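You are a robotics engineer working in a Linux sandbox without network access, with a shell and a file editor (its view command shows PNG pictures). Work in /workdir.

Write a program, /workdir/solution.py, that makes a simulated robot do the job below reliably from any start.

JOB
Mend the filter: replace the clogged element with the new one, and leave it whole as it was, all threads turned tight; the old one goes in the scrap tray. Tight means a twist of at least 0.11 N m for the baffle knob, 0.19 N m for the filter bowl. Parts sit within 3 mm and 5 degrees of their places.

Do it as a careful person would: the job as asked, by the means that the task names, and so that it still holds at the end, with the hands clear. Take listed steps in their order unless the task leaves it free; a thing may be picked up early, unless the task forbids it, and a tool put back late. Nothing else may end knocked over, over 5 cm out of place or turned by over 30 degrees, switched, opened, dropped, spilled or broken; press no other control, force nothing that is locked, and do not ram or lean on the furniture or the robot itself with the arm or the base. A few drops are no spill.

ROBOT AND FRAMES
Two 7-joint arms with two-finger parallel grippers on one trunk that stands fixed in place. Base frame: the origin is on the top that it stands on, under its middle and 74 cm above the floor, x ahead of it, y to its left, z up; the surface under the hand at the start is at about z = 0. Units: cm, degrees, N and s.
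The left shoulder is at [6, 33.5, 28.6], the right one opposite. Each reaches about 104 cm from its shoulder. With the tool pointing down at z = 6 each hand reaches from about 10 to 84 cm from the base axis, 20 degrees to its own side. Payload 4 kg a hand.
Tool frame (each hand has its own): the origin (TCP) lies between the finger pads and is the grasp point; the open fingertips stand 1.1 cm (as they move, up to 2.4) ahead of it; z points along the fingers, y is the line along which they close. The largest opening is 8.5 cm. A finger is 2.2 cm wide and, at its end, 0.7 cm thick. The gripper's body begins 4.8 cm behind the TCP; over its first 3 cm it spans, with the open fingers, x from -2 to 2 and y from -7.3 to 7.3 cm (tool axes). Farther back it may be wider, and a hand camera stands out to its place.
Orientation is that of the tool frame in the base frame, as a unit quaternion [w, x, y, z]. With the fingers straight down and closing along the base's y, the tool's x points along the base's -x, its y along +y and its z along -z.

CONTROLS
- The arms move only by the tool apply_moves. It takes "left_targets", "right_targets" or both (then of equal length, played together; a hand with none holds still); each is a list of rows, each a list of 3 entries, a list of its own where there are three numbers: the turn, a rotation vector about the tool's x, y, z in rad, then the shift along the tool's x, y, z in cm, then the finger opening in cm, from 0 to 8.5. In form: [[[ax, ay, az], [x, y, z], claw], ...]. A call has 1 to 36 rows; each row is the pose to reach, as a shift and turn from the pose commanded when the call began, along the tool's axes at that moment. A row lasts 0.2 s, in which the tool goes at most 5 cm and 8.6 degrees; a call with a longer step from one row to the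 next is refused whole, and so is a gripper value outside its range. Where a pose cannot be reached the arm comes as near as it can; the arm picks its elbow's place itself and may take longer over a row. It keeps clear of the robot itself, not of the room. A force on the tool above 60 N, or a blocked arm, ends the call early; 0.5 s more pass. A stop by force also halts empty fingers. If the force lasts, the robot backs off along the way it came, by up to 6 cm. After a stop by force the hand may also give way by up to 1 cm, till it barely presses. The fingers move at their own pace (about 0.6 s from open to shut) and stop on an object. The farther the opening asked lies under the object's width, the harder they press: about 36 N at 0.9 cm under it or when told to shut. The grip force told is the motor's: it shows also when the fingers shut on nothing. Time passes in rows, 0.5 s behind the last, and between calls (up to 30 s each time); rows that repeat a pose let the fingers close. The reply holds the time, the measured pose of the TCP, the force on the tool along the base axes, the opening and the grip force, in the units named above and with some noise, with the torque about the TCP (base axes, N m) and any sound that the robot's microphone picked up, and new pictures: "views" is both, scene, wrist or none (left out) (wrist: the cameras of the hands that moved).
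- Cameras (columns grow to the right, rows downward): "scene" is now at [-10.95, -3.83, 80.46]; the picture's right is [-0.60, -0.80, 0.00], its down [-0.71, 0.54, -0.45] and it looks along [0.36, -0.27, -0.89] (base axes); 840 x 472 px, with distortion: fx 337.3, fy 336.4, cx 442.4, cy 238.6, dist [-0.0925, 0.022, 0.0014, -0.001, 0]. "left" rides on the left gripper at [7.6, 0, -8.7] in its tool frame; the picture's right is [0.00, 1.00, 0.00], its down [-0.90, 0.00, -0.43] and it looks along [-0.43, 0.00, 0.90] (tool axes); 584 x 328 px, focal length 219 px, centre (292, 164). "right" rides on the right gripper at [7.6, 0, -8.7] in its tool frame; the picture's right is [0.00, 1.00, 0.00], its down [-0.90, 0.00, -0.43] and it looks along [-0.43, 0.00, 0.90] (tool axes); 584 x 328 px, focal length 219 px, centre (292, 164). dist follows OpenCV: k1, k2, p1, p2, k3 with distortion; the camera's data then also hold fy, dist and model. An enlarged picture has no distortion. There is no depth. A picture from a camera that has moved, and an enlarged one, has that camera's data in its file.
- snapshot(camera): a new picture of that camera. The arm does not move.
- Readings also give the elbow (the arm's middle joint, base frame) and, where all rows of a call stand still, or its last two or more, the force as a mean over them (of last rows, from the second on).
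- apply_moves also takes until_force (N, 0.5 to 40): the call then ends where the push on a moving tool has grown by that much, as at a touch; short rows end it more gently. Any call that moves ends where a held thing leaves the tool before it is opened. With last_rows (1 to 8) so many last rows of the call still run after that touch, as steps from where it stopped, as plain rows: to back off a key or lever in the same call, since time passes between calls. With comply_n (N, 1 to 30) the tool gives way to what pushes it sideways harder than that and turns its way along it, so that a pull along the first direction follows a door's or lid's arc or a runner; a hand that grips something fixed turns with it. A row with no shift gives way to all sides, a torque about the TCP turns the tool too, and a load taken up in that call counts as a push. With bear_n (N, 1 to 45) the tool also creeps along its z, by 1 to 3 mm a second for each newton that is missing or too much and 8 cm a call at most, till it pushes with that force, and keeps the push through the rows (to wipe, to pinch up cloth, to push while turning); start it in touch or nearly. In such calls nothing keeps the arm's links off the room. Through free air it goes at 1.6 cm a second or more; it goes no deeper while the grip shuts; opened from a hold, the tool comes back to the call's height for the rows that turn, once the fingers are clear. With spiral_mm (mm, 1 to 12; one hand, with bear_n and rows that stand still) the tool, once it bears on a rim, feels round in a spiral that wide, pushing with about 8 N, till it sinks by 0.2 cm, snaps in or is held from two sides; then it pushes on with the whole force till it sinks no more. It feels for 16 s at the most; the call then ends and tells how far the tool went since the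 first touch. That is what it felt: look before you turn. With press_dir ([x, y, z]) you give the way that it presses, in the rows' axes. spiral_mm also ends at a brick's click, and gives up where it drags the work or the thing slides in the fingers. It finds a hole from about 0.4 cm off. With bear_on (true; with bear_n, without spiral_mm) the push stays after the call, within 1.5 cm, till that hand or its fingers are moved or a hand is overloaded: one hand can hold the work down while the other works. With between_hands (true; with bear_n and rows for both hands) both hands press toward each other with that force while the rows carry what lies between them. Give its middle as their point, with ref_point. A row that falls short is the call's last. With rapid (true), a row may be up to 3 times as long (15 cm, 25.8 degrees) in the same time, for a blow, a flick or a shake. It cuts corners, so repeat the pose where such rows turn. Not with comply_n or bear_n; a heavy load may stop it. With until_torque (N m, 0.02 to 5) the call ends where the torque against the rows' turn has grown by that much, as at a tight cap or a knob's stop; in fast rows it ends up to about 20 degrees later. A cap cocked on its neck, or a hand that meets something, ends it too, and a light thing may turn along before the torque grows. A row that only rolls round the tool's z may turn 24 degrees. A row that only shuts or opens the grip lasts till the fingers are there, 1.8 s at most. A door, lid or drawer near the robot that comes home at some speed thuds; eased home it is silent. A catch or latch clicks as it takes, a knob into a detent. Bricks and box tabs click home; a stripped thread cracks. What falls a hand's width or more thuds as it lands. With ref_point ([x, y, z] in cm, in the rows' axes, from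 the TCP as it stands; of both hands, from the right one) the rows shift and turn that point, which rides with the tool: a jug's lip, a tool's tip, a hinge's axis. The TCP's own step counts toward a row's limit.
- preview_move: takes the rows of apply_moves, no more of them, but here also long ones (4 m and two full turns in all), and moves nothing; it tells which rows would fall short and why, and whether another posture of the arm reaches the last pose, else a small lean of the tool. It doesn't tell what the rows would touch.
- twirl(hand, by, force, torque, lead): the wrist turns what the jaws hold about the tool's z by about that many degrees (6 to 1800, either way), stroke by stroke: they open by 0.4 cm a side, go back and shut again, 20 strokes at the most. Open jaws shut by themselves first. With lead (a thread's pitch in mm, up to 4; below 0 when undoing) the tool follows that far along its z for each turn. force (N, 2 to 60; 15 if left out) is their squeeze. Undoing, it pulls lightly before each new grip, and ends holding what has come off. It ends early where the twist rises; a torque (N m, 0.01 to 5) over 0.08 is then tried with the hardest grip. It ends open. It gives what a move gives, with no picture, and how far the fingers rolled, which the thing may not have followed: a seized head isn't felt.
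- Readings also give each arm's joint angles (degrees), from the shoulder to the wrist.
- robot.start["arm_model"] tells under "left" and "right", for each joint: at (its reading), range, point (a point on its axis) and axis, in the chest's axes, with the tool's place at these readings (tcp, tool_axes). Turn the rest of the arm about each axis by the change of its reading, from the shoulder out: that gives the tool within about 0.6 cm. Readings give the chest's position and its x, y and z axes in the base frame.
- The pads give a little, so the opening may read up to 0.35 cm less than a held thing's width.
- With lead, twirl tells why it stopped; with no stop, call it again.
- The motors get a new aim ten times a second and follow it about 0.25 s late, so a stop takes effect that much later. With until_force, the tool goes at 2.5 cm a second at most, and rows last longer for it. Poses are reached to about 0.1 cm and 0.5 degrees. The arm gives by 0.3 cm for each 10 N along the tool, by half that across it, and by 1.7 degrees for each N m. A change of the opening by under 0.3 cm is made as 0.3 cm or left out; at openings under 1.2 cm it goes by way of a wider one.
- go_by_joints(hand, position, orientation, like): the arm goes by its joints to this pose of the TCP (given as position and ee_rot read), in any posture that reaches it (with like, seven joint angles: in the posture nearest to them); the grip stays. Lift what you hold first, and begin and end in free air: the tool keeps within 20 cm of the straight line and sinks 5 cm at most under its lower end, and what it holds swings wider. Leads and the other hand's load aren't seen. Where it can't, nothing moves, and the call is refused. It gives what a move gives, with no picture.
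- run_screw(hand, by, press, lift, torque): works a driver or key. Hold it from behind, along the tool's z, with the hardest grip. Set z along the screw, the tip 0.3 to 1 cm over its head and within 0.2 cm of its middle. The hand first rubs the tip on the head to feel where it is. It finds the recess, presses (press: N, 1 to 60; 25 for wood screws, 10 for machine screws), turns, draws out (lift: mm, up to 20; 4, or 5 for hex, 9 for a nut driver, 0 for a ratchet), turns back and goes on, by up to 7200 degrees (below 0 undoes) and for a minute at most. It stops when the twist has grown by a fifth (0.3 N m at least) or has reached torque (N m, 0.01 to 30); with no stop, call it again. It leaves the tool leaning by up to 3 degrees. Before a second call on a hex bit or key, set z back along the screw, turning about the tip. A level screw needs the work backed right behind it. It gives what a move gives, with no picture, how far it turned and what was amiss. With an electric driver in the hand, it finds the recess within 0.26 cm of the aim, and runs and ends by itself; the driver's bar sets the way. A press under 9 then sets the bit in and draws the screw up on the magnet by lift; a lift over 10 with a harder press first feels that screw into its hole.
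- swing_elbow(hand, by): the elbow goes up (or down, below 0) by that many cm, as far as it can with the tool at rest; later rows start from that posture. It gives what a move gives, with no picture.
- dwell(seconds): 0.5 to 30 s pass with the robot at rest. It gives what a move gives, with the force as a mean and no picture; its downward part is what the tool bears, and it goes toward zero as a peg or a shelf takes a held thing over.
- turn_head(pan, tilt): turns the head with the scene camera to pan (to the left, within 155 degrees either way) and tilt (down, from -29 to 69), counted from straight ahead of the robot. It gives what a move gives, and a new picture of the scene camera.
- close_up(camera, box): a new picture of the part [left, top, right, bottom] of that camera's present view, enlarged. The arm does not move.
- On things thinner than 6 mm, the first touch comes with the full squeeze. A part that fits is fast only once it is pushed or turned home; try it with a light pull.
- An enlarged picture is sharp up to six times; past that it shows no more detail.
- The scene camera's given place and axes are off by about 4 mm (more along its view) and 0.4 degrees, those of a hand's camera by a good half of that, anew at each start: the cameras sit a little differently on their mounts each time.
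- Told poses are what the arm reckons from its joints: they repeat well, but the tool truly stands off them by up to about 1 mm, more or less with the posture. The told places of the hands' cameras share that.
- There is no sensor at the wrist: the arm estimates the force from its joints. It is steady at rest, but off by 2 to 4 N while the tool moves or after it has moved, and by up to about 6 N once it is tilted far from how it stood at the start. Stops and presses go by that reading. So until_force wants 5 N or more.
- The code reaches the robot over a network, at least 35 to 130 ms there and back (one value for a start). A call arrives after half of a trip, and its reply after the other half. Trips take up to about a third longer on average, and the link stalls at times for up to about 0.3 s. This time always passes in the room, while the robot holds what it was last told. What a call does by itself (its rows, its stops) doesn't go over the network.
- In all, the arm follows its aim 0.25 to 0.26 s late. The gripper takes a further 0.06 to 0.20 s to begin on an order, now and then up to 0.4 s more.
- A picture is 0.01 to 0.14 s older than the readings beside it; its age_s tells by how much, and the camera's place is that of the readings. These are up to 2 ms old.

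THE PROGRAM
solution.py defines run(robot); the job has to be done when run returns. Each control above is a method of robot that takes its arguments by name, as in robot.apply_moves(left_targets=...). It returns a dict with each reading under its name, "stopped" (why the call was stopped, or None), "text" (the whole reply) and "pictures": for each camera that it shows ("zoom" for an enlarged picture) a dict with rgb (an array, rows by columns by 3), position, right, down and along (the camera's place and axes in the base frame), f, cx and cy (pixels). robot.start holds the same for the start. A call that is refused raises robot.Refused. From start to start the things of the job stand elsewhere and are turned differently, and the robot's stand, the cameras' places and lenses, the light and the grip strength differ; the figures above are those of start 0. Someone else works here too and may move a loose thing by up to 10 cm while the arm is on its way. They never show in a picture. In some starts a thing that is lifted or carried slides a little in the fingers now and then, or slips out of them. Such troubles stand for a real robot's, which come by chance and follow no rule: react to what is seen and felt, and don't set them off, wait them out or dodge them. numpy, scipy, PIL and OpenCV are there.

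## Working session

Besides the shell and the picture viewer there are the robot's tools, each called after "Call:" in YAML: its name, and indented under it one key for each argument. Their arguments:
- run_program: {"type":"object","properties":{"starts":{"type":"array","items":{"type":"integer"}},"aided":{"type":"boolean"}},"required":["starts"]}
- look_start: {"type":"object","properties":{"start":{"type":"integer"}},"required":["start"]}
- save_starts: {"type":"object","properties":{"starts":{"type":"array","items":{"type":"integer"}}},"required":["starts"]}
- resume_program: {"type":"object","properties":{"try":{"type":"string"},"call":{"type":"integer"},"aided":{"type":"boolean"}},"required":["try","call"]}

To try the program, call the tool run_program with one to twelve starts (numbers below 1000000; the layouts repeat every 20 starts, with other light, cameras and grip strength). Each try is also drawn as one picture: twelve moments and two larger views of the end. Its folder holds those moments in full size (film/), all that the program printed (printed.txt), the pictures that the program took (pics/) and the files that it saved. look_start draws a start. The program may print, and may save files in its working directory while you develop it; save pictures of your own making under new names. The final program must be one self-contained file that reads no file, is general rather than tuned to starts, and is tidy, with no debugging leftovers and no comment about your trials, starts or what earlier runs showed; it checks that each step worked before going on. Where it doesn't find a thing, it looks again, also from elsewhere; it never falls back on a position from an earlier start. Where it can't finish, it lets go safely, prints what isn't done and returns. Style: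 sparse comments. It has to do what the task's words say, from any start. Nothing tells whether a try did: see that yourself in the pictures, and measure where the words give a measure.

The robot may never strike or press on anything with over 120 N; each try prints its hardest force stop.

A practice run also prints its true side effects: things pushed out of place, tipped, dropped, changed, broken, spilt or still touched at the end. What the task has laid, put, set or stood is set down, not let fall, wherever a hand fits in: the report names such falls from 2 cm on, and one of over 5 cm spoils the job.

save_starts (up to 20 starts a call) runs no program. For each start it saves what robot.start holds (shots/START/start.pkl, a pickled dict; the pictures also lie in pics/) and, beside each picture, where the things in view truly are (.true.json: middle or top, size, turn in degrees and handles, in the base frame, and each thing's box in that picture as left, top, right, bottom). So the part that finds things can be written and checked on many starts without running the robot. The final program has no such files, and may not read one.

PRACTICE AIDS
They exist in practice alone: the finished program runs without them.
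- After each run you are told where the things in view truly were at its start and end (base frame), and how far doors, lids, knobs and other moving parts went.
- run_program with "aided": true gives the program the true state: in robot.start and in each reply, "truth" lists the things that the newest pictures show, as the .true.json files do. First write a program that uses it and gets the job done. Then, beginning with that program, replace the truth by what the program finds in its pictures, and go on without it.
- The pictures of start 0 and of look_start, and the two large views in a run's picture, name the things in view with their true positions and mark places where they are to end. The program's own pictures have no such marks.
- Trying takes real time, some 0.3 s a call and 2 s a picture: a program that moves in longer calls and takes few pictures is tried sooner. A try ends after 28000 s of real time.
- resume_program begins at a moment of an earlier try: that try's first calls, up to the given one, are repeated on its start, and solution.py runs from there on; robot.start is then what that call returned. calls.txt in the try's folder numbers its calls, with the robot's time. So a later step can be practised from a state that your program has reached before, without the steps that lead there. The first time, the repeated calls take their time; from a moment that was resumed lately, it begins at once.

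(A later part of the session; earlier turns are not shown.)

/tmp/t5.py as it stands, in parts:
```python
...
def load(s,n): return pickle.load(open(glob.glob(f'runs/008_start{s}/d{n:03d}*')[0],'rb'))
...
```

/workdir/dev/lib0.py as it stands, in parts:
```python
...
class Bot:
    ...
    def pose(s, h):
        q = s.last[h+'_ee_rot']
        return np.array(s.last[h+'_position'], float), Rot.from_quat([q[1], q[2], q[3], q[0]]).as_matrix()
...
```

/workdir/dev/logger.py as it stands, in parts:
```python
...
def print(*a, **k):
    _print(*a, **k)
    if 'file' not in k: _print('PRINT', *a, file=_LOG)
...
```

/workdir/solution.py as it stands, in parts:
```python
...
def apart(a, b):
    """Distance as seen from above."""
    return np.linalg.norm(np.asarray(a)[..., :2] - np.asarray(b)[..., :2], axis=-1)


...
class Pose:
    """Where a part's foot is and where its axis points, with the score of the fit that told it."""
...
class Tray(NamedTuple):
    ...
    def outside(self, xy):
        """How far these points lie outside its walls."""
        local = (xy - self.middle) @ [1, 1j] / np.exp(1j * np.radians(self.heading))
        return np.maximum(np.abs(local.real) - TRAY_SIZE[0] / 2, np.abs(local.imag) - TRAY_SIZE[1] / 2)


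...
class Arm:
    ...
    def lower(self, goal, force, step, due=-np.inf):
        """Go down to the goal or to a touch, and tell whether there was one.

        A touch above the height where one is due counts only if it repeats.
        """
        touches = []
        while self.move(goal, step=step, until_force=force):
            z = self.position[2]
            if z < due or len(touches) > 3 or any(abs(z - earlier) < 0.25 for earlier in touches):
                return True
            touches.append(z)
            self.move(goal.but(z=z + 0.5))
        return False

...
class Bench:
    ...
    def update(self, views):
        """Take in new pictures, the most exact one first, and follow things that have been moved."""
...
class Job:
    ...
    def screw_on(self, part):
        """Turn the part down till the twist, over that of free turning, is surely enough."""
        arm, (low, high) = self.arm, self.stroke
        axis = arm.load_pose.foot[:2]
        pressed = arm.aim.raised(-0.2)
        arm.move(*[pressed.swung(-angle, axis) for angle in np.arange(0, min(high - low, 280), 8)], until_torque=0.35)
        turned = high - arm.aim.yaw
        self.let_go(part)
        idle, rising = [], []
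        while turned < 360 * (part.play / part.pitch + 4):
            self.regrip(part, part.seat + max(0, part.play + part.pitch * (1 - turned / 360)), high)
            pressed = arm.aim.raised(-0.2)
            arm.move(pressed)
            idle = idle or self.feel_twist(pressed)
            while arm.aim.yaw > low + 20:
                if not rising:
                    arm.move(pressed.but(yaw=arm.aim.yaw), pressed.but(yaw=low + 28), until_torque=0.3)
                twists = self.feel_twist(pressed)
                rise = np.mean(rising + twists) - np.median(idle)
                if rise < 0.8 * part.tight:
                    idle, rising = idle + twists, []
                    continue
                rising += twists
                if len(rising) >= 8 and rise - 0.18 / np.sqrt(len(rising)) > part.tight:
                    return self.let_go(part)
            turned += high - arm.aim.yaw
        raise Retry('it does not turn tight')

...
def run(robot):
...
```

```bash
                troubled = True
        raise Unfinished(f'the {part.name} keeps giving trouble')

    def recover(self, part):
        """Back off, and see where the part is."""
        arm, bench = self.arm, self.bench
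        at_filter = apart(arm.position, bench.axis) < 4
        if arm.load:
            bench.stack.pop(part, None)
            arm.move(arm.aim.raised(max(2, (bench.top if at_filter else 3) + 2.5 - arm.load_pose.foot[2])), step=1.2)
            return self.inspect_load()
        if part not in bench.stack:
            bench.loose.setdefault(part, Pose(arm.position * [1, 1, 0], UP))
        self.let_go(part)
        arm.move(arm.aim.but(z=max(arm.aim.z, (part.seat if at_filter else 0) + part.top + HOVER + 1.5)), step=1.5)
        if at_filter:
            bench.stack.pop(part, None)
            bench.loose.pop(part, None)
            foot = self.height_on_filter(part)
            if foot is not None:
                bench.stack[part] = foot

    def withdraw(self):
        """Stand a held part on the table, and lift the hand clear."""
        for _ in range(3):
            try:
                if self.arm.load:
                    part = self.arm.load
                    self.recover(part)
                    self.park(part)
                clear = self.arm.aim.but(grip=min(self.arm.read('gripper_width') + 1.2, 8.5))
                self.arm.move(clear, clear.but(z=max(clear.z, 28)))
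                return
            except (Retry, Unfinished, self.robot.Refused) as trouble:
                print(f'While letting go: {trouble}.')


def run(robot):
    job = Job(robot)
    steps = [('take off', GUARD, job.park), ('unscrew', BOWL, job.park), ('unscrew', KNOB, job.park),
             ('scrap', OLD, job.scrap), ('put in', NEW, job.mount), ('screw on', KNOB, job.mount),
             ('screw on', BOWL, job.mount), ('put back', GUARD, job.mount)]
    try:
        job.prepare()
        while steps:
            job.handle(*steps[0][1:])
            del steps[0]
        print('The filter is mended.')
    except (Retry, Unfinished, robot.Refused) as reason:
        print(f'Stopped: {reason}. Not done:', ', '.join(f'{verb} the {part.name}' for verb, part, _ in steps) + '.')
    job.withdraw()
E
cat > dev/logger.py <<'E'


# ---- practice only ----
import pickle as _pk, time as _time, traceback as _tb, sys as _sys
np.set_printoptions(precision=2, suppress=True, linewidth=250)
_LOG = open('log.txt', 'w', buffering=1)
def _log(*a): print(*a, file=_LOG)
class _Spy:
    def __init__(s, r):
        s._r, s.start, s.Refused, s.n, s.last, s.truth = r, r.start, r.Refused, 0, r.start, {}
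    def __getattr__(s, name):
        f = getattr(s._r, name)
        def call(**k):
            who = '/'.join(x.name for x in _tb.extract_stack()[-6:-1] if x.name not in ('move', 'go', 'handle', 'run', '_run', 'reaches', '<module>'))
            try: r = f(**k)
            except s.Refused as e:
                _log('REFUSED', name, who, e); raise
            s.n += 1
            for t in r.get('truth') or []: s.truth[t['name']] = t
            opts = {a: b for a, b in k.items() if not a.endswith('targets') and a not in ('views', 'press_dir')}
            if name == 'preview_move':
                if 'fall short' in r['text']: _log(s.n, 'preview', who, r['text'][:130].replace('\n', ' '))
            elif name in ('snapshot', 'close_up'):
                L = s.last
                for c, p in r['pictures'].items():
                    _pk.dump(dict(pic=p, truth=r.get('truth'), p=np.array(L['right_position']), R=Rotation.from_quat(np.roll(L['right_ee_rot'], -1)).as_matrix(), w=L['right_gripper_width'], tag=who, cam=k['camera']), open(f'd{s.n:03d}.pkl', 'wb'))
                _log(s.n, name, who, opts)
            else:
                s.last = r
                R = Rotation.from_quat(np.roll(r['right_ee_rot'], -1)).as_matrix(); yaw = np.degrees(np.arctan2(-R[0, 1], R[1, 1]))
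                ex = [x for x in r['text'].split('\n') if not x.startswith(('left_', 'right_', 'time', 'chest', 'head pan', 'right joints', 'left joints', 'stopped')) and x]
                _log(s.n, f"t={r['time']:.1f} {who} p={np.array(r['right_position'])} yaw={yaw:.0f} j7={r['right_joint angles'][6]:.0f} F={np.array(r['right_wrist_force'])} Tz={r['right_wrist_torque'][2]} w={r['right_gripper_width']} g={r['right_finger_force']}", opts or '', (r['stopped'] or '')[:110], *ex)
            return r
        return call
_N = {'guard': 'bowl guard', 'bowl': 'filter bowl', 'knob': 'baffle knob'}
_fit, _run, _print = fit, run, print
def print(*a, **k):
    _print(*a, **k)
    if 'file' not in k: _print('PRINT', *a, file=_LOG)
def fit(view, part, pose, *a, **k):
    p = _fit(view, part, pose, *a, **k); t = _SPY.truth.get(_N.get(part.name, part.name))
    _log(f'   FIT {part.name} foot={p.foot} tilt={p.tilt:.1f} moved={p.foot - pose.foot} score={p.score:.2f} fill={fill_score(view, part, p.foot[None], p.axis[None])[0]:.2f}', t and f"err={p.point(part.top / 2) - t['centre']} ttilt={t['tilt']} tyaw={t['yaw']}")
    return p
_guesses, _update = Bench.guesses, Bench.update
def _g(s, part, *a, **k):
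    g = _guesses(s, part, *a, **k); t = _SPY.truth.get(_N.get(part.name, part.name))
    _log('   GUESS', part.name, [(p.foot[:2].round(1).tolist(), int(p.tilt), round(float(p.score), 2)) for p in g[:4]], t and t['centre']); return g
def _u(s, views):
    _update(s, views); t = _SPY.truth.get('scrap tray')
    _log('   TRAY', s.tray_seen, s.tray and (s.tray.middle, round(float(s.tray.score), 2)), t and (t.get('centre') or t.get('top')))
Bench.guesses, Bench.update = _g, _u
_handle = Job.handle
def _h(s, part, action):
    _log('==', part.name, action.__name__, 'stroke', s.stroke and np.array(s.stroke), 'axis', s.bench.axis, 'shift', s.eyes.shift)
    _pk.dump(dict(bench=s.bench.__dict__, stroke=s.stroke, shift=s.eyes.shift), open(f'state{_SPY.n:03d}.pk', 'wb')) if 0 else None
    return _handle(s, part, action)
Job.handle = _h
def run(robot):
    global _SPY
    _SPY = _Spy(robot)
    try: _run(_SPY)
    except Exception:
        _log(_tb.format_exc()); _print(_tb.format_exc()[-600:])
    _print('time', _SPY.last['time'])
E
cat > build.sh <<'E'
#!/bin/bash
# build.sh [dev]
cd /workdir
cat src/vis.py src/ctl.py > solution.py
[ "$1" = dev ] && cat dev/logger.py $2 >> solution.py
python3 -m pyflakes solution.py 2>/dev/null | head; python3 -c "import ast;ast.parse(open('solution.py').read())"; wc -l solution.py
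E
chmod +x build.sh; ./build.sh; python3 -c "
import pickle
d=pickle.load(open('runs/011_start100/d002_survey.pkl','rb')); print(d['cam'])"
```

```text
1129 solution.py
zoom
```

```bash
cd /workdir; cat > dev/mock.py <<'E'
"""Crude stand-in for the robot, vision stubbed: catches programming errors only."""
import sys,pickle,importlib.util,os,numpy as np
from scipy.spatial.transform import Rotation as Rot
os.makedirs('/tmp/mock',exist_ok=True); os.chdir('/tmp/mock')
spec=importlib.util.spec_from_file_location('sol','/workdir/solution.py'); S=importlib.util.module_from_spec(spec); sys.modules['sol']=S; spec.loader.exec_module(S)
UP=S.UP; seed=int(sys.argv[1]); SLIP=float(sys.argv[2]) if len(sys.argv)>2 else 0; rng=np.random.default_rng(seed)
AX=np.array([21.,-2.]); TRAY=S.Tray(np.array([31.,-19.]),-108.,0.9)
foot={p:np.r_[AX,p.seat] for p in (S.OLD,S.KNOB,S.BOWL,S.GUARD)}; foot[S.NEW]=np.array([12.,10,0]); fast={S.KNOB:1,S.BOWL:1,S.GUARD:1}
class Refused(Exception): pass
class Robot:
    Refused=Refused
    def __init__(s):
        s.start=pickle.load(open('/workdir/shots/0/start.pkl','rb')); s.t=0; s.held=None; s.w=8.5; s.tz=0; s.f=0; s.calls=0
        s.P={h:np.array(s.start[h+'_position']) for h in ('left','right')}; s.R={h:Rot.from_quat(np.roll(s.start[h+'_ee_rot'],-1)).as_matrix() for h in s.P}; s.yaw=-150; s.dz=0
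    def reply(s,stopped=None,text='',pics={}):
        r=dict(s.start); r.update(stopped=stopped,text=text,pictures=pics,time=s.t); s.calls+=1
        for h in s.P: r[h+'_position']=list(s.P[h]+[0,0,s.dz]); r[h+'_ee_rot']=list(np.roll(Rot.from_matrix(s.R[h]).as_quat(),1))
        p=s.P['right']; r['right_joint angles']=[0]*6+[s.yaw-(np.degrees(np.arctan2(p[1]+33.5,p[0]-6))-170)]
        r['right_gripper_width']=s.w; r['right_finger_force']=30 if s.held else 0; r['right_wrist_torque']=[0,0,round(s.tz+0.1+rng.normal()*0.07,2)]; r['right_wrist_force']=[0,0,s.f]
        return r
    def support(s,part):
        if S.apart(foot[part],AX)<1: return part.seat+part.play
        return 0.4 if TRAY.outside(foot[part][:2])<0 else 0
    def apply_moves(s,views,left_targets=None,right_targets=None,**o):
        h='left' if left_targets else 'right'; rows=left_targets or right_targets; P0,R0=s.P[h].copy(),s.R[h].copy(); s.t+=0.6; text=''; s.tz=0; s.f=0
        assert 1<=len(rows)<=36
        for rv,sh,g in rows:
            p=P0+R0@sh; R=R0@Rot.from_rotvec(rv).as_matrix(); d=Rot.from_matrix(s.R[h].T@R).as_rotvec(degrees=True); dp=p-s.P[h]
            pure=np.linalg.norm(dp)<1e-3 and np.hypot(*d[:2])<0.01
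            assert np.linalg.norm(dp)<=5 and np.linalg.norm(d)<=(24 if pure else 8.6) and 0<=g<=8.5,(dp,d,g)
            s.t+=max(0.2,np.linalg.norm(d)/65); s.P[h],s.R[h]=p,R
            if h=='left': continue
            dy=(Rot.from_matrix(R0.T@R).as_rotvec()*0)[2]+(s.R[h]@d)[2]; s.yaw+=dy; part=s.held
            if part and g>part.width:
                s.held=None; s.P[h]=p; s.dz=0
                if not fast.get(part):
                    drop=foot[part][2]-s.support(part); foot[part][2]-=drop
                    if drop>1: print('   DROP',part.name,drop)
            elif part:
                if fast.get(part):
                    if part.pitch:
                        foot[part][2]+=part.pitch*dy/360
                        if foot[part][2]<part.seat: foot[part][2]=part.seat; s.tz=0.35
                        if foot[part][2]>part.seat+part.play: fast[part]=0
                        if s.tz and 'until_torque' in o: return s.reply('torque')
                    s.dz=foot[part][2]-s.off[2]-p[2]
                    if part is S.GUARD and s.dz<-0.7: fast[part]=0; text='heard: pop'
                    if fast[part] and s.dz<-0.3 and o.get('until_force',99)<10: s.P[h][2]+=s.dz; s.dz=0; return s.reply('force')
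                if not fast.get(part):
                    foot[part]=p+s.off; s.dz=max(0,s.support(part)-foot[part][2]); foot[part][2]+=s.dz
                    if s.dz>0.1 and 'until_force' in o: s.P[h][2]+=s.dz; s.dz=0; return s.reply('force')
                    if s.dz>0 and part.pitch and dy<-1 and S.apart(foot[part],AX)<1: fast[part]=1; foot[part][2]-=0.001
                    if not s.dz and rng.random()<SLIP:
                        print('   SLIP',part.name); s.held=None; s.w=g
                        if S.apart(foot[part],AX)>1: foot[part][:2]+=rng.normal(size=2)*2
                        foot[part][2]=s.support(part); return s.reply('the held thing left the tool')
            else:
                near=[q for q in foot if S.apart(foot[q],p)<1 and foot[q][2]<p[2]-1<foot[q][2]+q.height+1 and g<q.width<s.w]
                if near: s.held=max(near,key=lambda q:q.width); s.off=foot[s.held]-p
                if g==0 and p[2]<14.7 and not fast[S.GUARD]: fast[S.GUARD]=1; foot[S.GUARD][2]=4.6; text='heard: snap'
            s.w=s.held.width-0.1 if s.held else g
        return s.reply(text=text)
    def preview_move(s,right_targets): assert len(right_targets)<=36; return dict(text='every row is in reach')
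    def go_by_joints(s,hand,position,orientation,like): s.P[hand]=np.array(position); s.R[hand]=Rot.from_quat(np.roll(orientation,-1)).as_matrix(); return s.reply()
    def turn_head(s,**k): return s.reply(pics=s.start['pictures'])
    def close_up(s,camera,box): assert box[2]>box[0] and box[3]>box[1],box; return s.reply(pics=dict(zoom=camera))
    def snapshot(s,camera): return s.reply(pics={camera:camera})
robot=Robot()
class View:
    def __init__(s,pic,shift=0,table=None):
        R=robot.R['right']; s.table=0; s.eye=robot.P['right']+R@[7.6,0,-8.7] if pic=='right' else np.array([-10,0,80.]); s.axes=np.array([R[:,1],R[:,0],R[:,2]])
    def mask(s,c): return c
    def sample(s,c,P,o=0):
        free=np.all([S.apart(P,foot[p])>p.radius for p in foot],0)
        return 1.0*free if c=='red' else 1.0*(free&(S.apart(P,AX)>6)&(TRAY.outside(P[:,:2])>0)&(P[:,0]<46)&(np.abs(P[:,1])<34))
S.View=View
def fit(view,part,pose,slides,*a,**k):
    ok=np.linalg.norm(foot[part]-pose.foot)<2.5; return S.Pose(foot[part].copy(),UP,0.7*ok)
if hasattr(S,'_fit'): S._fit=fit; S.fill_score=lambda *a:[1]
else: S.fit=fit
S.shows=lambda v,p,pose:pose.score>0.4
S.find_patches=lambda v,part,area,tilts,**k:[S.Pose(foot[part]*[1,1,0]+[.3,.3,0],UP,0.8)] if foot[part][2]<1 else []
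S.find_tray=lambda v,a:TRAY; S.find_filter=lambda v,a:(AX+0.5,0.9)
S.run(robot); print(robot.t,robot.calls,{p.name[:5]:(foot[p].round(2).tolist(),fast.get(p)) for p in foot})
E
./build.sh dev; time python3 dev/mock.py 0; tail -5 /tmp/mock/log.txt | cut -c1-200; for s in 1 2 3; do python3 dev/mock.py $s 0.02; done
```

```text
1193 solution.py
The filter is mended.
time 498.170358613477
498.170358613477 274 {'clogg': ([31.0, -19.0, 0.4], None), 'knob': ([21.0, -2.0, 9.6], 1), 'bowl': ([21.0, -2.0, 4.6], 1), 'guard': ([21.0, -2.0, 4.6], 1), 'new e': ([21.0, -2.0, 6.0], None)}
290 t=496.8 mount/height_on_filter/travel p=[21.  -2.  17.4] yaw=-150 j7=-45 F=[0 0 0] Tz=0.01 w=7.9 g=0  
291 close_up _h/mount/height_on_filter/close {'camera': 'right', 'box': [230, 100, 353, 232]}
   FIT guard foot=[21.  -2.   4.6] tilt=0.0 moved=[-0.  -0.  -0.7] score=0.70 fill=1.00 None
PRINT The filter is mended.
292 t=498.2 withdraw p=[21. -2. 28.] yaw=-150 j7=-45 F=[0 0 0] Tz=0.2 w=8.5 g=0  
   SLIP guard
The guard: it slipped out of the fingers.
   SLIP guard
The guard: it slipped out of the fingers.
   SLIP bowl
The bowl: it slipped out of the fingers.
   SLIP knob
The knob: it slipped out of the fingers.
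   SLIP new element
The new element: it slipped out of the fingers.
   SLIP guard
The guard: it slipped out of the fingers.
   SLIP guard
The guard: it slipped out of the fingers.
   SLIP guard
The guard: it slipped out of the fingers.
   SLIP guard
The guard: it slipped out of the fingers.
   SLIP guard
The guard: it slipped out of the fingers.
   SLIP guard
The guard: it slipped out of the fingers.
Stopped: the guard keeps giving trouble. Not done: put back the guard.
time 650.9703586134955
650.9703586134955 418 {'clogg': ([31.0, -19.0, 0.4], None), 'knob': ([21.0, -2.0, 9.6], 1), 'bowl': ([21.0, -2.0, 4.6], 1), 'guard': ([21.0, -2.0, 4.8], 0), 'new e': ([21.0, -2.0, 6.0], None)}
   SLIP guard
   SLIP bowl
The bowl: it slipped out of the fingers.
   SLIP bowl
The bowl: it slipped out of the fingers.
   SLIP bowl
The bowl: it slipped out of the fingers.
   SLIP bowl
The bowl: it slipped out of the fingers.
   SLIP clogged element
The clogged element: it slipped out of the fingers.
   SLIP new element
The new element: it slipped out of the fingers.
   SLIP new element
The new element: it slipped out of the fingers.
   SLIP new element
   SLIP bowl
The bowl: it slipped out of the fingers.
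The filter is mended.
time 629.3208791208918
629.3208791208918 382 {'clogg': ([31.0, -19.0, 0.4], None), 'knob': ([21.0, -2.0, 9.6], 1), 'bowl': ([21.0, -2.0, 4.6], 1), 'guard': ([21.0, -2.0, 4.6], 1), 'new e': ([21.0, -2.0, 6.0], None)}
   SLIP guard
The guard: it slipped out of the fingers.
   SLIP bowl
The bowl: it slipped out of the fingers.
   SLIP bowl
The bowl: it slipped out of the fingers.
   SLIP knob
The knob: it slipped out of the fingers.
   SLIP knob
The knob: it slipped out of the fingers.
   SLIP knob
The knob: it slipped out of the fingers.
   SLIP clogged element
The clogged element: it slipped out of the fingers.
   SLIP knob
The knob: it slipped out of the fingers.
   SLIP bowl
The bowl: it slipped out of the fingers.
   SLIP bowl
The bowl: it slipped out of the fingers.
   SLIP bowl
The bowl: it slipped out of the fingers.
   SLIP guard
The guard: it slipped out of the fingers.
The filter is mended.
time 747.9834875403959
747.9834875403959 439 {'clogg': ([31.0, -19.0, 0.4], None), 'knob': ([21.0, -2.0, 9.6], 1), 'bowl': ([21.0, -2.0, 4.6], 1), 'guard': ([21.0, -2.0, 4.6], 1), 'new e': ([21.0, -2.0, 6.0], None)}
real	0m2.059s
user	0m3.626s
sys	0m0.095s
```

Call:
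run_program:
  starts: [200,201,203,206,207,217]
  aided: true

```text
start 200: the program ran to its end; ended at 548 s after 314 calls; force stops 0; side effects: none; picture: runs/012_start200/film.png
truly, at the start (base frame, cm): new element middle [40.1, 0.9, 1.8], turned -91.0 degrees; filter bowl middle [26.0, -2.0, 9.2], turned -90.0 degrees; bowl guard middle [26.0, -2.0, 8.8], turned -90.0 degrees; scrap tray top [12.7, -3.9, 0.4], turned -112.0 degrees; leaflet middle [57.7, -5.3, 13.3], turned -86.0 degrees; push-in bulb middle [45.5, 33.1, 3.2], turned -90.0 degrees; socket sleeve middle [39.4, 32.8, 1.3], turned -90.0 degrees; push-in bulb middle [45.5, 38.9, 3.2], turned -90.0 degrees; socket sleeve middle [39.1, 38.6, 1.3], turned -90.0 degrees; spacer ring middle [33.2, 39.1, 0.5], turned -90.0 degrees; push-in bulb middle [45.5, 44.7, 3.2], turned -90.0 degrees
truly, at the end (base frame, cm): swirl ring middle [26.0, -2.0, 5.3], turned -90.0 degrees; new element middle [26.0, -2.0, 7.8], turned -106.0 degrees; baffle knob middle [26.0, -2.0, 10.4], turned 9.0 degrees; filter bowl middle [26.0, -2.0, 9.2], turned -180.0 degrees; bowl guard middle [26.0, -2.0, 8.8], turned -92.0 degrees; clogged element middle [12.9, -3.4, 2.2], turned -90.0 degrees; scrap tray top [12.7, -3.9, 0.4], turned -112.0 degrees; scrap tray middle [12.7, -3.9, 1.4], turned -112.0 degrees; leaflet middle [57.7, -5.3, 13.3], turned -86.0 degrees; push-in bulb middle [45.5, 44.7, 3.2], turned -90.0 degrees; push-in bulb middle [45.5, 38.9, 3.2], turned -90.0 degrees; push-in bulb middle [45.5, 50.5, 3.2], turned -90.0 degrees; push-in bulb middle [45.5, 33.1, 3.2], turned -90.0 degrees; socket sleeve middle [38.8, 44.4, 1.3], turned -90.0 degrees; socket sleeve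 middle [39.1, 38.6, 1.3], turned -90.0 degrees; socket sleeve middle [38.5, 50.2, 1.3], turned -90.0 degrees
The filter is mended.
time 548.0

start 201: the program ran to its end; ended at 664 s after 385 calls; force stops 0; side effects: none; picture: runs/012_start201/film.png
truly, at the start (base frame, cm): new element middle [28.8, 5.7, 1.8], turned 101.0 degrees; filter bowl middle [21.0, 3.0, 9.2], turned -90.0 degrees; bowl guard middle [21.0, 3.0, 8.8], turned -90.0 degrees; scrap tray top [22.3, -15.2, 0.4], turned -105.0 degrees; leaflet middle [52.0, -2.7, 13.3], turned -74.0 degrees; push-in bulb middle [40.5, 38.1, 3.2], turned -90.0 degrees; scrap tray middle [22.3, -15.2, 1.4], turned -105.0 degrees; socket sleeve middle [34.4, 37.8, 1.3], turned -90.0 degrees; push-in bulb middle [40.5, 43.9, 3.2], turned -90.0 degrees; socket sleeve middle [34.1, 43.6, 1.3], turned -90.0 degrees
truly, at the end (base frame, cm): swirl ring middle [21.0, 3.0, 5.3], turned -90.0 degrees; new element middle [21.0, 3.0, 7.8], turned 116.0 degrees; baffle knob middle [21.0, 3.0, 10.4], turned 51.0 degrees; filter bowl middle [21.0, 3.0, 9.2], turned 180.0 degrees; bowl guard middle [21.0, 3.0, 8.8], turned -91.0 degrees; clogged element middle [22.1, -15.2, 2.2], turned -91.0 degrees; scrap tray top [22.3, -15.2, 0.4], turned -105.0 degrees; scrap tray middle [22.3, -15.2, 1.4], turned -105.0 degrees; leaflet middle [52.0, -2.7, 13.3], turned -74.0 degrees; push-in bulb middle [40.5, 43.9, 3.2], turned -90.0 degrees; push-in bulb middle [40.5, 38.1, 3.2], turned -90.0 degrees; push-in bulb middle [40.5, 49.7, 3.2], turned -90.0 degrees; socket sleeve middle [34.1, 43.6, 1.3], turned -90.0 degrees; socket sleeve middle [34.4, 37.8, 1.3], turned -90.0 degrees; push-in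 bulb middle [40.5, 55.5, 3.2], turned -90.0 degrees; socket sleeve middle [33.8, 49.4, 1.3], turned -90.0 degrees
The knob: it is not on its seat.
The filter is mended.
time 664.4

start 203: the program ran to its end; ended at 573 s after 321 calls; force stops 0; side effects: none; picture: runs/012_start203/film.png
truly, at the start (base frame, cm): new element middle [31.6, -1.5, 1.8], turned 127.0 degrees; baffle knob middle [21.0, -7.0, 10.4], turned -90.0 degrees; filter bowl middle [21.0, -7.0, 9.2], turned -90.0 degrees; bowl guard middle [21.0, -7.0, 8.8], turned -90.0 degrees; scrap tray top [38.7, -18.8, 0.4], turned -66.0 degrees; leaflet middle [57.3, 4.1, 13.3], turned -91.0 degrees; push-in bulb middle [40.5, 28.1, 3.2], turned -90.0 degrees; socket sleeve middle [34.4, 27.8, 1.3], turned -90.0 degrees; scrap tray middle [38.7, -18.8, 1.4], turned -66.0 degrees; push-in bulb middle [40.5, 33.9, 3.2], turned -90.0 degrees
truly, at the end (base frame, cm): swirl ring middle [21.0, -7.0, 5.3], turned -90.0 degrees; new element middle [21.0, -6.9, 7.8], turned 127.0 degrees; baffle knob middle [21.0, -7.0, 10.4], turned 3.0 degrees; filter bowl middle [21.0, -7.0, 9.2], turned 171.0 degrees; bowl guard middle [21.0, -7.0, 8.8], turned -93.0 degrees; clogged element middle [38.8, -18.5, 2.2], turned -90.0 degrees; scrap tray top [38.7, -18.8, 0.4], turned -66.0 degrees; scrap tray middle [38.7, -18.8, 1.4], turned -66.0 degrees; push-in bulb middle [40.5, 39.7, 3.2], turned -90.0 degrees; push-in bulb middle [40.5, 45.5, 3.2], turned -90.0 degrees; push-in bulb middle [40.5, 33.9, 3.2], turned -90.0 degrees; socket sleeve middle [33.8, 39.4, 1.3], turned -90.0 degrees; socket sleeve middle [33.5, 45.2, 1.3], turned -90.0 degrees; push-in bulb middle [40.5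, 28.1, 3.2], turned -90.0 degrees; leaflet middle [56.9, 55.0, 13.3], turned -90.0 degrees; socket sleeve middle [34.1, 33.6, 1.3], turned -90.0 degrees
The bowl: it slipped out of the fingers.
The filter is mended.
time 572.5

start 206: the program ran to its end; ended at 522 s after 303 calls; force stops 0; side effects: none; picture: runs/012_start206/film.png
truly, at the start (base frame, cm): new element middle [12.0, -1.5, 1.8], turned -111.0 degrees; baffle knob middle [26.0, -7.0, 10.4], turned -90.0 degrees; filter bowl middle [26.0, -7.0, 9.2], turned -90.0 degrees; bowl guard middle [26.0, -7.0, 8.8], turned -90.0 degrees; clogged element middle [26.0, -7.0, 7.8], turned -90.0 degrees; scrap tray top [40.9, -12.4, 0.4], turned -64.0 degrees; scrap tray middle [40.9, -12.4, 1.4], turned -64.0 degrees; leaflet middle [61.1, -6.7, 13.3], turned -94.0 degrees; push-in bulb middle [45.5, 28.1, 3.2], turned -90.0 degrees
truly, at the end (base frame, cm): swirl ring middle [26.0, -7.0, 5.3], turned -90.0 degrees; new element middle [26.0, -7.0, 7.8], turned -110.0 degrees; baffle knob middle [26.0, -7.0, 10.4], turned -15.0 degrees; filter bowl middle [26.0, -7.0, 9.2], turned 165.0 degrees; bowl guard middle [26.0, -7.0, 8.8], turned -90.0 degrees; clogged element middle [41.3, -12.5, 2.2], turned -90.0 degrees; scrap tray top [40.9, -12.4, 0.4], turned -64.0 degrees; scrap tray middle [40.9, -12.4, 1.4], turned -64.0 degrees; push-in bulb middle [45.5, 39.7, 3.2], turned -90.0 degrees; push-in bulb middle [45.5, 45.5, 3.2], turned -90.0 degrees; leaflet middle [61.1, -6.7, 13.3], turned -94.0 degrees; push-in bulb middle [45.5, 33.9, 3.2], turned -90.0 degrees; socket sleeve middle [38.8, 39.4, 1.3], turned -90.0 degrees; socket sleeve middle [38.5, 45.2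, 1.3], turned -90.0 degrees; socket sleeve middle [39.1, 33.6, 1.3], turned -90.0 degrees; spacer ring middle [31.6, 39.8, 0.5], turned -90.0 degrees
The filter is mended.
time 522.2

start 207: the program ran to its end; ended at 553 s after 306 calls; force stops 0; side effects: none; picture: runs/012_start207/film.png
truly, at the start (base frame, cm): new element middle [23.1, -14.9, 1.8], turned -114.0 degrees; filter bowl middle [26.0, -2.0, 9.2], turned -90.0 degrees; bowl guard middle [26.0, -2.0, 8.8], turned -90.0 degrees; scrap tray top [38.2, -16.7, 0.4], turned -79.0 degrees; leaflet middle [55.6, -9.3, 13.3], turned -91.0 degrees; scrap tray middle [38.2, -16.7, 1.4], turned -79.0 degrees; push-in bulb middle [45.5, 33.1, 3.2], turned -90.0 degrees
truly, at the end (base frame, cm): swirl ring middle [26.0, -2.0, 5.3], turned -90.0 degrees; new element middle [26.0, -2.0, 7.8], turned -106.0 degrees; baffle knob middle [26.0, -2.0, 10.4], turned 8.0 degrees; filter bowl middle [26.0, -2.0, 9.2], turned 178.0 degrees; bowl guard middle [26.0, -2.0, 8.8], turned -91.0 degrees; clogged element middle [38.6, -16.8, 2.2], turned -91.0 degrees; scrap tray top [38.2, -16.7, 0.4], turned -79.0 degrees; scrap tray middle [38.2, -16.7, 1.4], turned -79.0 degrees; leaflet middle [55.6, -9.3, 13.3], turned -91.0 degrees; push-in bulb middle [45.5, 44.7, 3.2], turned -90.0 degrees; push-in bulb middle [45.5, 38.9, 3.2], turned -90.0 degrees; push-in bulb middle [45.5, 50.5, 3.2], turned -90.0 degrees; push-in bulb middle [45.5, 33.1, 3.2], turned -90.0 degrees; socket sleeve middle [38.8, 44.4, 1.3], turned -90.0 degrees; socket sleeve middle [39.1, 38.6, 1.3], turned -90.0 degrees; socket sleeve middle [38.5, 50.2, 1.3], turned -90.0 degrees
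The filter is mended.
time 552.5

start 217: the program ran to its end; ended at 526 s after 338 calls; force stops 0; side effects: none; picture: runs/012_start217/film.png
truly, at the start (base frame, cm): new element middle [26.2, 10.1, 1.8], turned -75.0 degrees; baffle knob middle [26.0, -2.0, 10.4], turned -90.0 degrees; filter bowl middle [26.0, -2.0, 9.2], turned -90.0 degrees; bowl guard middle [26.0, -2.0, 8.8], turned -90.0 degrees; scrap tray top [15.7, -7.5, 0.4], turned -90.0 degrees; leaflet middle [54.8, 2.6, 13.3], turned -75.0 degrees; push-in bulb middle [45.5, 33.1, 3.2], turned -90.0 degrees; socket sleeve middle [39.4, 32.8, 1.3], turned -90.0 degrees; scrap tray middle [15.7, -7.5, 1.4], turned -90.0 degrees; push-in bulb middle [45.5, 38.9, 3.2], turned -90.0 degrees; socket sleeve middle [39.1, 38.6, 1.3], turned -90.0 degrees
truly, at the end (base frame, cm): swirl ring middle [26.0, -2.0, 5.3], turned -90.0 degrees; new element middle [26.0, -2.0, 7.8], turned -105.0 degrees; baffle knob middle [26.0, -2.0, 10.4], turned 11.0 degrees; filter bowl middle [9.6, 6.8, 2.4], turned -48.0 degrees; bowl guard middle [37.1, -12.1, 4.2], turned -90.0 degrees; clogged element middle [15.8, -7.6, 2.2], turned -88.0 degrees; scrap tray top [15.7, -7.5, 0.4], turned -90.0 degrees; scrap tray middle [15.7, -7.5, 1.4], turned -90.0 degrees; leaflet middle [54.8, 2.6, 13.3], turned -75.0 degrees; push-in bulb middle [45.5, 44.7, 3.2], turned -90.0 degrees; push-in bulb middle [45.5, 38.9, 3.2], turned -90.0 degrees; push-in bulb middle [45.5, 50.5, 3.2], turned -90.0 degrees; push-in bulb middle [45.5, 33.1, 3.2], turned -90.0 degrees; socket sleeve middle [38.8, 44.4, 1.3], turned -90.0 degrees; socket sleeve middle [39.1, 38.6, 1.3], turned -90.0 degrees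; socket sleeve middle [38.5, 50.2, 1.3], turned -90.0 degrees
Stopped: the bowl cannot be found. Not done: screw on the bowl, put back the guard.
time 526.2
```

```bash
cd /workdir; awk '/== bowl park/,/== knob park/' runs/012_start217/log.txt | cut -c1-190 | sed 's/_h\///' ; echo; awk '/== bowl mount/,0' runs/012_start217/log.txt | grep -v preview | cut -c1-190 | sed 's/_h\///' | head -14
```

```text
== bowl park stroke [-272.49   47.51] axis [26.03 -2.05] shift [-0.31 -0.04  0.05]
35 t=56.9 take_off/travel p=[25.98 -2.09 18.18] yaw=88 j7=-165 F=[ 1.1  2.2 -1.2] Tz=0.08 w=7.1 g=0.0  
36 t=57.9 take_off/reach_down p=[25.99 -2.09 18.16] yaw=88 j7=-164 F=[ 1.2  2.3 -1.2] Tz=0.1 w=7.1 g=0.1  
37 t=61.7 take_off/reach_down/lower p=[25.99 -2.11 10.28] yaw=88 j7=-159 F=[ 0.6  2.4 -1. ] Tz=0.09 w=7.1 g=0.0 {'until_force': 6} 
38 t=64.0 take_off/unscrew/regrip p=[25.96 -1.97 10.32] yaw=88 j7=-159 F=[ 0.   3.8 -1.1] Tz=0.03 w=4.85 g=25.1  
39 t=69.4 take_off/unscrew p=[25.95 -1.98 10.55] yaw=48 j7=100 F=[-1.5  5.3  3. ] Tz=-0.02 w=4.85 g=25.1  
40 t=70.2 take_off/unscrew/follows_pull p=[25.95 -1.98 10.56] yaw=48 j7=100 F=[ -1.5   6.5 -11.1] Tz=0.04 w=4.85 g=24.9  
41 t=77.0 take_off/unscrew/regrip p=[25.99 -2.07 10.48] yaw=87 j7=-91 F=[ 0.6  2.7 -0.2] Tz=0.04 w=4.81 g=23.0  
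42 t=81.8 take_off/unscrew p=[25.91 -2.03 10.68] yaw=48 j7=112 F=[-3.2 -1.5  2.4] Tz=0.1 w=4.81 g=23.1  
43 t=82.6 take_off/unscrew/follows_pull p=[25.92 -2.03 10.68] yaw=48 j7=113 F=[ -1.7   1.9 -13.3] Tz=0.02 w=4.81 g=23.4  
44 t=89.2 take_off/unscrew/regrip p=[25.99 -1.99 10.67] yaw=88 j7=-93 F=[-0.7  1.6  0.8] Tz=0.11 w=4.81 g=23.8  
45 t=94.0 take_off/unscrew p=[25.96 -2.02 10.75] yaw=48 j7=109 F=[-1.3  2.8  3.1] Tz=0.09 w=4.81 g=24.0  
46 t=94.8 take_off/unscrew/follows_pull p=[25.99 -2.02 11.11] yaw=48 j7=109 F=[ 0.9  0.9 -0.2] Tz=0.06 w=4.81 g=23.1  
47 t=96.7 take_off/unscrew p=[26.   -2.   11.87] yaw=48 j7=110 F=[ 0.6  1.7 -1.9] Tz=0.05 w=4.81 g=24.3 {'until_force': 7} 
48 t=98.8 take_off p=[26.01 -2.1  19.48] yaw=48 j7=117 F=[0.2 3.1 0.3] Tz=0.02 w=4.81 g=23.2  
49 close_up take_off/inspect_load/close {'camera': 'right', 'box': [199, 119, 391, 328]}
   FIT bowl foot=[26.12 -2.13 13.78] tilt=1.0 moved=[ 0.12 -0.01  0.  ] score=0.55 fill=0.74 err=[-0.03 -0.08  0.07] ttilt=0 tyaw=151.0
50 snapshot park/survey/wide {'camera': 'right'}
51 close_up park/survey/scene {'camera': 'scene', 'box': [240, 139, 644, 373]}
   GUESS new element [([26.4, 10.0], 0, 0.94), ([26.8, 3.6], 0, 0.47), ([23.6, 2.8], 0, 0.37), ([36.4, -4.8], 0, 0.26)] [26.2, 10.1, 1.8]
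   TRAY True (array([15.6 , -8.05]), 1.0) [15.7, -7.5, 1.4]
52 preview park/placing_aim/choose right hand would fall short: row 6, 7, 8 (row 6: joint 6, 7 at its end (1 is at the shoulder); short by 0.6 cm and 64.0 degrees; a
53 preview park/placing_aim/choose right hand would fall short: row 6, 7, 8 (row 6: joint 6, 7 at its end (1 is at the shoulder); short by 0.5 cm and 49.0 degrees; a
54 preview park/placing_aim/choose right hand would fall short: row 6, 7, 8 (row 6: joint 6, 7 at its end (1 is at the shoulder); short by 0.7 cm and 79.0 degrees; a
55 preview park/placing_aim/choose right hand would fall short: row 6, 7, 8, 9 (row 6: joint 6, 7 at its end (1 is at the shoulder); short by 0.5 cm and 74.0 degrees
57 t=106.2 park/set_down/travel p=[14.01  6.92  9.15] yaw=-120 j7=-47 F=[0.6 1.4 0.6] Tz=0.11 w=4.81 g=24.4  
58 close_up park/set_down/inspect_load/close {'camera': 'right', 'box': [199, 120, 390, 328]}
   FIT bowl foot=[14.07  6.89  3.6 ] tilt=0.2 moved=[ 0.03 -0.07  0.15] score=0.58 fill=0.75 err=[ 0.06 -0.01  0.09] ttilt=1 tyaw=-17.0
59 t=107.5 park/set_down p=[14.    7.    9.16] yaw=-120 j7=-47 F=[ 1.   1.  -0.3] Tz=0.09 w=4.81 g=23.8  
60 t=111.5 park/set_down/lower p=[14.03  6.98  5.72] yaw=-120 j7=-50 F=[ 1.   0.  -0.4] Tz=0.11 w=4.81 g=23.7 {'until_force': 5} stopped in row 16 (right hand): the force on the tool changed
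61 t=112.7 park/set_down/let_go p=[14.03  6.99  5.72] yaw=-120 j7=-50 F=[ 1.   0.3 -0.4] Tz=0.08 w=6.07 g=0.0  
62 t=114.6 park/set_down p=[14.03  7.06 13.67] yaw=-120 j7=-43 F=[0.4 0.8 0.7] Tz=0.16 w=6.1 g=0.1  
64 t=116.6 park/examine/travel p=[14.03  7.08 13.58] yaw=-150 j7=-67 F=[-0.3  0.8 -0.9] Tz=0.07 w=7.1 g=0.1  
65 close_up park/examine/close {'camera': 'right', 'box': [230, 95, 359, 231]}
   FIT bowl foot=[14.13  6.94  0.  ] tilt=0.0 moved=[ 0.13 -0.06  0.  ] score=0.60 fill=0.73 err=[ 0.03 -0.06 -0.01] ttilt=0 tyaw=-17.0
== knob park stroke [-272.49   47.51] axis [26.03 -2.05] shift [-0.31 -0.04  0.05]

== bowl mount stroke [-272.49   47.51] axis [26.03 -2.05] shift [-0.31 -0.04  0.05]
239 t=441.6 pick_up/locate/travel p=[13.98  6.8  16.03] yaw=-150 j7=-24 F=[0.3 0.8 1.5] Tz=0.24 w=7.07 g=0.0  
240 snapshot pick_up/locate/survey/wide {'camera': 'right'}
241 close_up pick_up/locate/survey/scene {'camera': 'scene', 'box': [240, 139, 644, 373]}
   GUESS bowl [([9.6, 6.4], 0, 0.63), ([24.8, 4.8], 0, 0.26), ([3.6, -35.2], 0, 0.11), ([7.2, -31.2], 0, 0.1)] [9.8, 6.5, 2.4]
   TRAY True (array([16.1 , -7.75]), 0.9) [15.7, -7.5, 1.4]
   GUESS bowl [([9.6, 6.4], 0, 0.63), ([24.8, 4.8], 0, 0.26), ([3.6, -35.2], 0, 0.11), ([7.2, -31.2], 0, 0.1)] [9.8, 6.5, 2.4]
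243 t=443.9 locate/examine/travel p=[ 9.51  6.13 13.54] yaw=-150 j7=-29 F=[-0.4  1.8  1.9] Tz=0.17 w=7.07 g=0.0  
244 close_up pick_up/locate/examine/close {'camera': 'right', 'box': [225, 92, 355, 228]}
   FIT bowl foot=[10.97  8.01  0.  ] tilt=0.0 moved=[1.37 1.61 0.  ] score=0.21 fill=0.39 err=[1.37 1.21 2.19] ttilt=90 tyaw=-48.0
246 t=446.2 locate/examine/travel p=[24.74  4.68 13.58] yaw=-119 j7=3 F=[0.5 1.6 0. ] Tz=0.06 w=7.07 g=0.1  
247 close_up pick_up/locate/examine/close {'camera': 'right', 'box': [228, 92, 358, 228]}
   FIT bowl foot=[26.47  3.06  0.  ] tilt=0.0 moved=[ 1.67 -1.74  0.  ] score=0.22 fill=0.60 err=[16.87 -3.74  2.19] ttilt=90 tyaw=-48.0
248 t=451.1 pick_up/locate/travel p=[26.06 -2.15 29.99] yaw=121 j7=-111 F=[0.4 1.7 1. ] Tz=0.14 w=4.77 g=0.1  
```

```bash
cd /workdir; grep -B12 -A12 "PRINT The bowl" runs/012_start203/log.txt | cut -c1-200 | sed 's/_h\///'; echo; grep -B22 -A9 "PRINT The knob" runs/012_start201/log.txt | cut -c1-180 | sed 's/_h\///'
```

```text
37 t=57.3 take_off/reach_down/lower p=[20.97 -7.1  10.33] yaw=91 j7=-161 F=[-0.3 -0.9 -1.1] Tz=0.1 w=7.12 g=0.0 {'until_force': 6} 
38 t=59.6 take_off/unscrew/regrip p=[20.92 -7.11 10.35] yaw=91 j7=-161 F=[-3.2 -1.3 -0.1] Tz=0.15 w=4.84 g=34.5  
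39 t=64.8 take_off/unscrew p=[20.92 -7.06 10.56] yaw=51 j7=89 F=[-2.  -1.   5.1] Tz=0.1 w=4.84 g=34.7  
40 t=65.5 take_off/unscrew/follows_pull p=[20.92 -7.06 10.56] yaw=51 j7=89 F=[ -0.3   2.3 -11.7] Tz=0.18 w=4.84 g=34.4  
41 t=72.0 take_off/unscrew/regrip p=[20.87 -7.1  10.51] yaw=91 j7=-87 F=[-2.6  1.  -0.8] Tz=0.13 w=4.84 g=32.4  
42 t=76.7 take_off/unscrew p=[20.9 -7.1 10.7] yaw=51 j7=108 F=[-4.5 -1.9  3.4] Tz=0.15 w=4.84 g=33.3  
43 t=77.4 take_off/unscrew/follows_pull p=[20.9 -7.1 10.7] yaw=51 j7=108 F=[ -4.6   1.8 -12.3] Tz=-0.06 w=4.84 g=32.7  
44 t=83.8 take_off/unscrew/regrip p=[20.89 -7.09 10.69] yaw=91 j7=-90 F=[-1.8 -0.5  0.8] Tz=0.15 w=4.81 g=31.8  
45 t=88.4 take_off/unscrew p=[20.95 -7.06 10.77] yaw=51 j7=101 F=[-0.8 -1.   0.6] Tz=-0.07 w=4.81 g=31.6  
46 t=89.1 take_off/unscrew/follows_pull p=[20.98 -7.08 11.16] yaw=51 j7=102 F=[ 0.5 -0.9 -2.1] Tz=0.04 w=4.81 g=31.7  
47 t=90.9 take_off/unscrew p=[20.98 -7.12 11.92] yaw=51 j7=103 F=[ 1.1 -0.9 -1.4] Tz=-0.09 w=4.81 g=31.2 {'until_force': 7} 
48 t=92.8 take_off p=[20.97 -7.11 19.41] yaw=51 j7=110 F=[-0.3 -0.4 -0.7] Tz=0.08 w=3.85 g=0.1  stopped in row 7 (right hand): the held thing left the tool; the commanded pose is now the measured o
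PRINT The bowl: it slipped out of the fingers.
49 t=94.2 recover/let_go p=[20.97 -7.11 19.39] yaw=51 j7=110 F=[-0.3 -0.4 -0.7] Tz=0.08 w=6.11 g=0.0  
50 t=95.0 recover p=[20.94 -7.13 19.64] yaw=51 j7=110 F=[-0.2  0.4 -0.8] Tz=0.0 w=6.11 g=0.0  
51 t=101.1 recover/height_on_filter/travel p=[20.82 -7.02 18.19] yaw=-150 j7=-45 F=[ 0.2  0.4 -0.3] Tz=-0.08 w=7.12 g=0.0  
52 close_up recover/height_on_filter/close {'camera': 'right', 'box': [236, 104, 347, 229]}
   FIT bowl foot=[20.86 -7.    5.  ] tilt=0.0 moved=[-0.02  0.03 -0.3 ] score=0.66 fill=0.73 err=[-0.14 -0.   -0.02] ttilt=0 tyaw=137.0
53 t=104.0 take_off/travel p=[20.87 -7.01 18.54] yaw=91 j7=-142 F=[-0.7 -0.2 -0.7] Tz=0.0 w=7.12 g=0.1  
54 t=104.8 take_off/reach_down p=[20.86 -7.06 18.55] yaw=91 j7=-142 F=[-0.5 -0.3 -0.5] Tz=0.0 w=7.12 g=0.1  
55 t=108.5 take_off/reach_down/lower p=[20.88 -7.06 10.69] yaw=91 j7=-132 F=[-0.6  0.4 -2. ] Tz=0.08 w=7.12 g=0.0 {'until_force': 6} 
56 t=110.7 take_off/unscrew/regrip p=[20.88 -7.07 10.68] yaw=91 j7=-132 F=[-0.8  0.4 -1.4] Tz=0.04 w=4.84 g=33.4  
57 t=115.7 take_off/unscrew p=[20.95 -7.06 10.85] yaw=50 j7=106 F=[ 1.6 -3.1  2.1] Tz=-0.57 w=4.84 g=34.0  
58 t=116.4 take_off/unscrew/follows_pull p=[20.86 -7.03 11.15] yaw=51 j7=106 F=[ 1.3 -0.4 -1.4] Tz=-0.11 w=4.84 g=33.3  
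59 t=118.2 take_off/unscrew p=[20.92 -7.02 12.  ] yaw=51 j7=108 F=[ 0.9  0.6 -1.5] Tz=0.01 w=4.84 g=33.7 {'until_force': 7} 

201 t=348.4 mount/screw_on/feel_twist p=[21.03  3.13 12.97] yaw=-103 j7=-20 F=[4.6 2.  3.7] Tz=0.08 w=2.56 g=28.8  
202 t=349.3 mount/screw_on/feel_twist p=[21.05  3.13 12.96] yaw=-110 j7=-26 F=[4.7 3.9 3. ] Tz=0.11 w=2.56 g=29.3  
203 t=350.1 mount/screw_on/feel_twist p=[21.06  3.12 12.96] yaw=-117 j7=-31 F=[4.8 2.  3.3] Tz=0.07 w=2.56 g=28.7  
204 t=350.9 mount/screw_on/feel_twist p=[21.06  3.1  12.94] yaw=-124 j7=-37 F=[4.  0.  1.5] Tz=0.06 w=2.56 g=29.0  
205 t=351.7 mount/screw_on/feel_twist p=[21.06  3.09 12.94] yaw=-131 j7=-42 F=[4.4 1.6 2. ] Tz=0.06 w=2.56 g=28.4  
206 t=352.5 mount/screw_on/feel_twist p=[21.08  3.08 12.94] yaw=-138 j7=-48 F=[4.  1.3 3.2] Tz=0.13 w=2.56 g=28.4  
207 t=353.4 mount/screw_on/feel_twist p=[21.08  3.07 12.93] yaw=-145 j7=-54 F=[ 6.1 -0.2  4.2] Tz=0.06 w=2.56 g=28.9  
208 t=354.2 mount/screw_on/feel_twist p=[21.09  3.05 12.93] yaw=-152 j7=-59 F=[7.  0.1 3.3] Tz=0.11 w=2.56 g=28.2  
209 t=355.0 mount/screw_on/feel_twist p=[21.11  3.03 12.95] yaw=-159 j7=-65 F=[6.8 0.4 2.8] Tz=0.06 w=2.56 g=28.6  
210 t=355.8 mount/screw_on/feel_twist p=[21.12  3.02 12.95] yaw=-166 j7=-70 F=[ 4.4 -0.4  3.7] Tz=0.1 w=2.56 g=28.6  
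211 t=356.7 mount/screw_on/feel_twist p=[21.12  3.01 12.95] yaw=-173 j7=-76 F=[ 6.2 -0.3  0.9] Tz=0.09 w=2.56 g=28.7  
212 t=357.5 mount/screw_on/feel_twist p=[21.12  2.99 12.94] yaw=180 j7=-82 F=[4.8 0.  3.6] Tz=0.04 w=2.56 g=28.1  
213 t=358.4 mount/screw_on/feel_twist p=[21.12  2.98 12.94] yaw=173 j7=-88 F=[3.4 0.  4.1] Tz=0.21 w=2.56 g=28.2  
214 t=359.2 mount/screw_on/feel_twist p=[21.1   2.97 12.94] yaw=166 j7=-94 F=[ 5.  -2.4  2.1] Tz=0.22 w=2.56 g=28.3  
215 t=360.0 mount/screw_on/feel_twist p=[21.1   2.95 12.93] yaw=159 j7=-100 F=[6.4 0.7 2.4] Tz=0.25 w=2.56 g=29.0  
216 t=360.9 mount/screw_on/feel_twist p=[21.1   2.93 12.92] yaw=152 j7=-106 F=[ 5.3 -0.5  1.5] Tz=0.17 w=2.56 g=28.9  
217 t=361.8 mount/screw_on/feel_twist p=[21.08  2.93 12.92] yaw=145 j7=-112 F=[ 7.1  1.1 -0.3] Tz=0.14 w=2.56 g=28.4  
218 t=362.6 mount/screw_on/feel_twist p=[21.09  2.9  12.92] yaw=138 j7=-117 F=[ 5.7 -0.6  1.5] Tz=0.11 w=2.56 g=28.5  
219 t=364.0 mount/screw_on/let_go p=[20.82  2.93 12.91] yaw=138 j7=-117 F=[ 0.8 -0.3  0.5] Tz=0.01 w=3.83 g=0.0  
220 t=365.9 mount/height_on_filter/travel p=[20.86  2.97 15.52] yaw=-150 j7=-79 F=[-0.9  0.9  1.3] Tz=0.21 w=4.84 g=0.1  
221 close_up mount/height_on_filter/close {'camera': 'right', 'box': [248, 137, 337, 222]}
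   FIT knob foot=[20.94  2.95  9.92] tilt=0.0 moved=[ 0.01 -0.01 -0.38] score=0.83 fill=1.00 err=[-0.06 -0.05 -0.09] ttilt=0 tyaw=-172.0
PRINT The knob: it is not on its seat.
222 t=367.5 recover/let_go p=[20.84  2.95 15.52] yaw=-150 j7=-79 F=[-0.8  0.9  1.3] Tz=0.22 w=3.83 g=0.0  
223 t=368.6 recover p=[20.86  2.94 17.09] yaw=-150 j7=-78 F=[ 0.8 -1.  -1.8] Tz=-0.11 w=3.83 g=0.1  
224 t=370.0 recover/height_on_filter/travel p=[20.82  2.92 15.53] yaw=-150 j7=-79 F=[-0.6 -0.5 -0.7] Tz=0.09 w=4.84 g=0.0  
225 close_up recover/height_on_filter/close {'camera': 'right', 'box': [248, 136, 336, 221]}
   FIT knob foot=[20.93  2.97  9.85] tilt=0.0 moved=[-0.01  0.01 -0.45] score=0.83 fill=0.99 err=[-0.07 -0.03 -0.16] ttilt=0 tyaw=-172.0
226 t=372.5 take_off/travel p=[20.8   2.92 15.84] yaw=98 j7=-141 F=[ 1.3 -0.2  0.2] Tz=0.0 w=4.84 g=0.1  
227 t=373.3 take_off/reach_down p=[20.83  2.92 15.85] yaw=98 j7=-141 F=[ 1.4 -0.3  0.2] Tz=-0.01 w=4.84 g=0.0  
228 t=375.4 take_off/reach_down/lower p=[20.89  2.89 12.7 ] yaw=98 j7=-139 F=[ 2.2  0.2 -0.1] Tz=0.19 w=4.84 g=0.0 {'until_force': 6} 
229 t=377.6 take_off/unscrew/regrip p=[21.    2.92 12.75] yaw=98 j7=-139 F=[ 3.7 -0.9 -0.4] Tz=0.06 w=2.6 g=32.2  
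```

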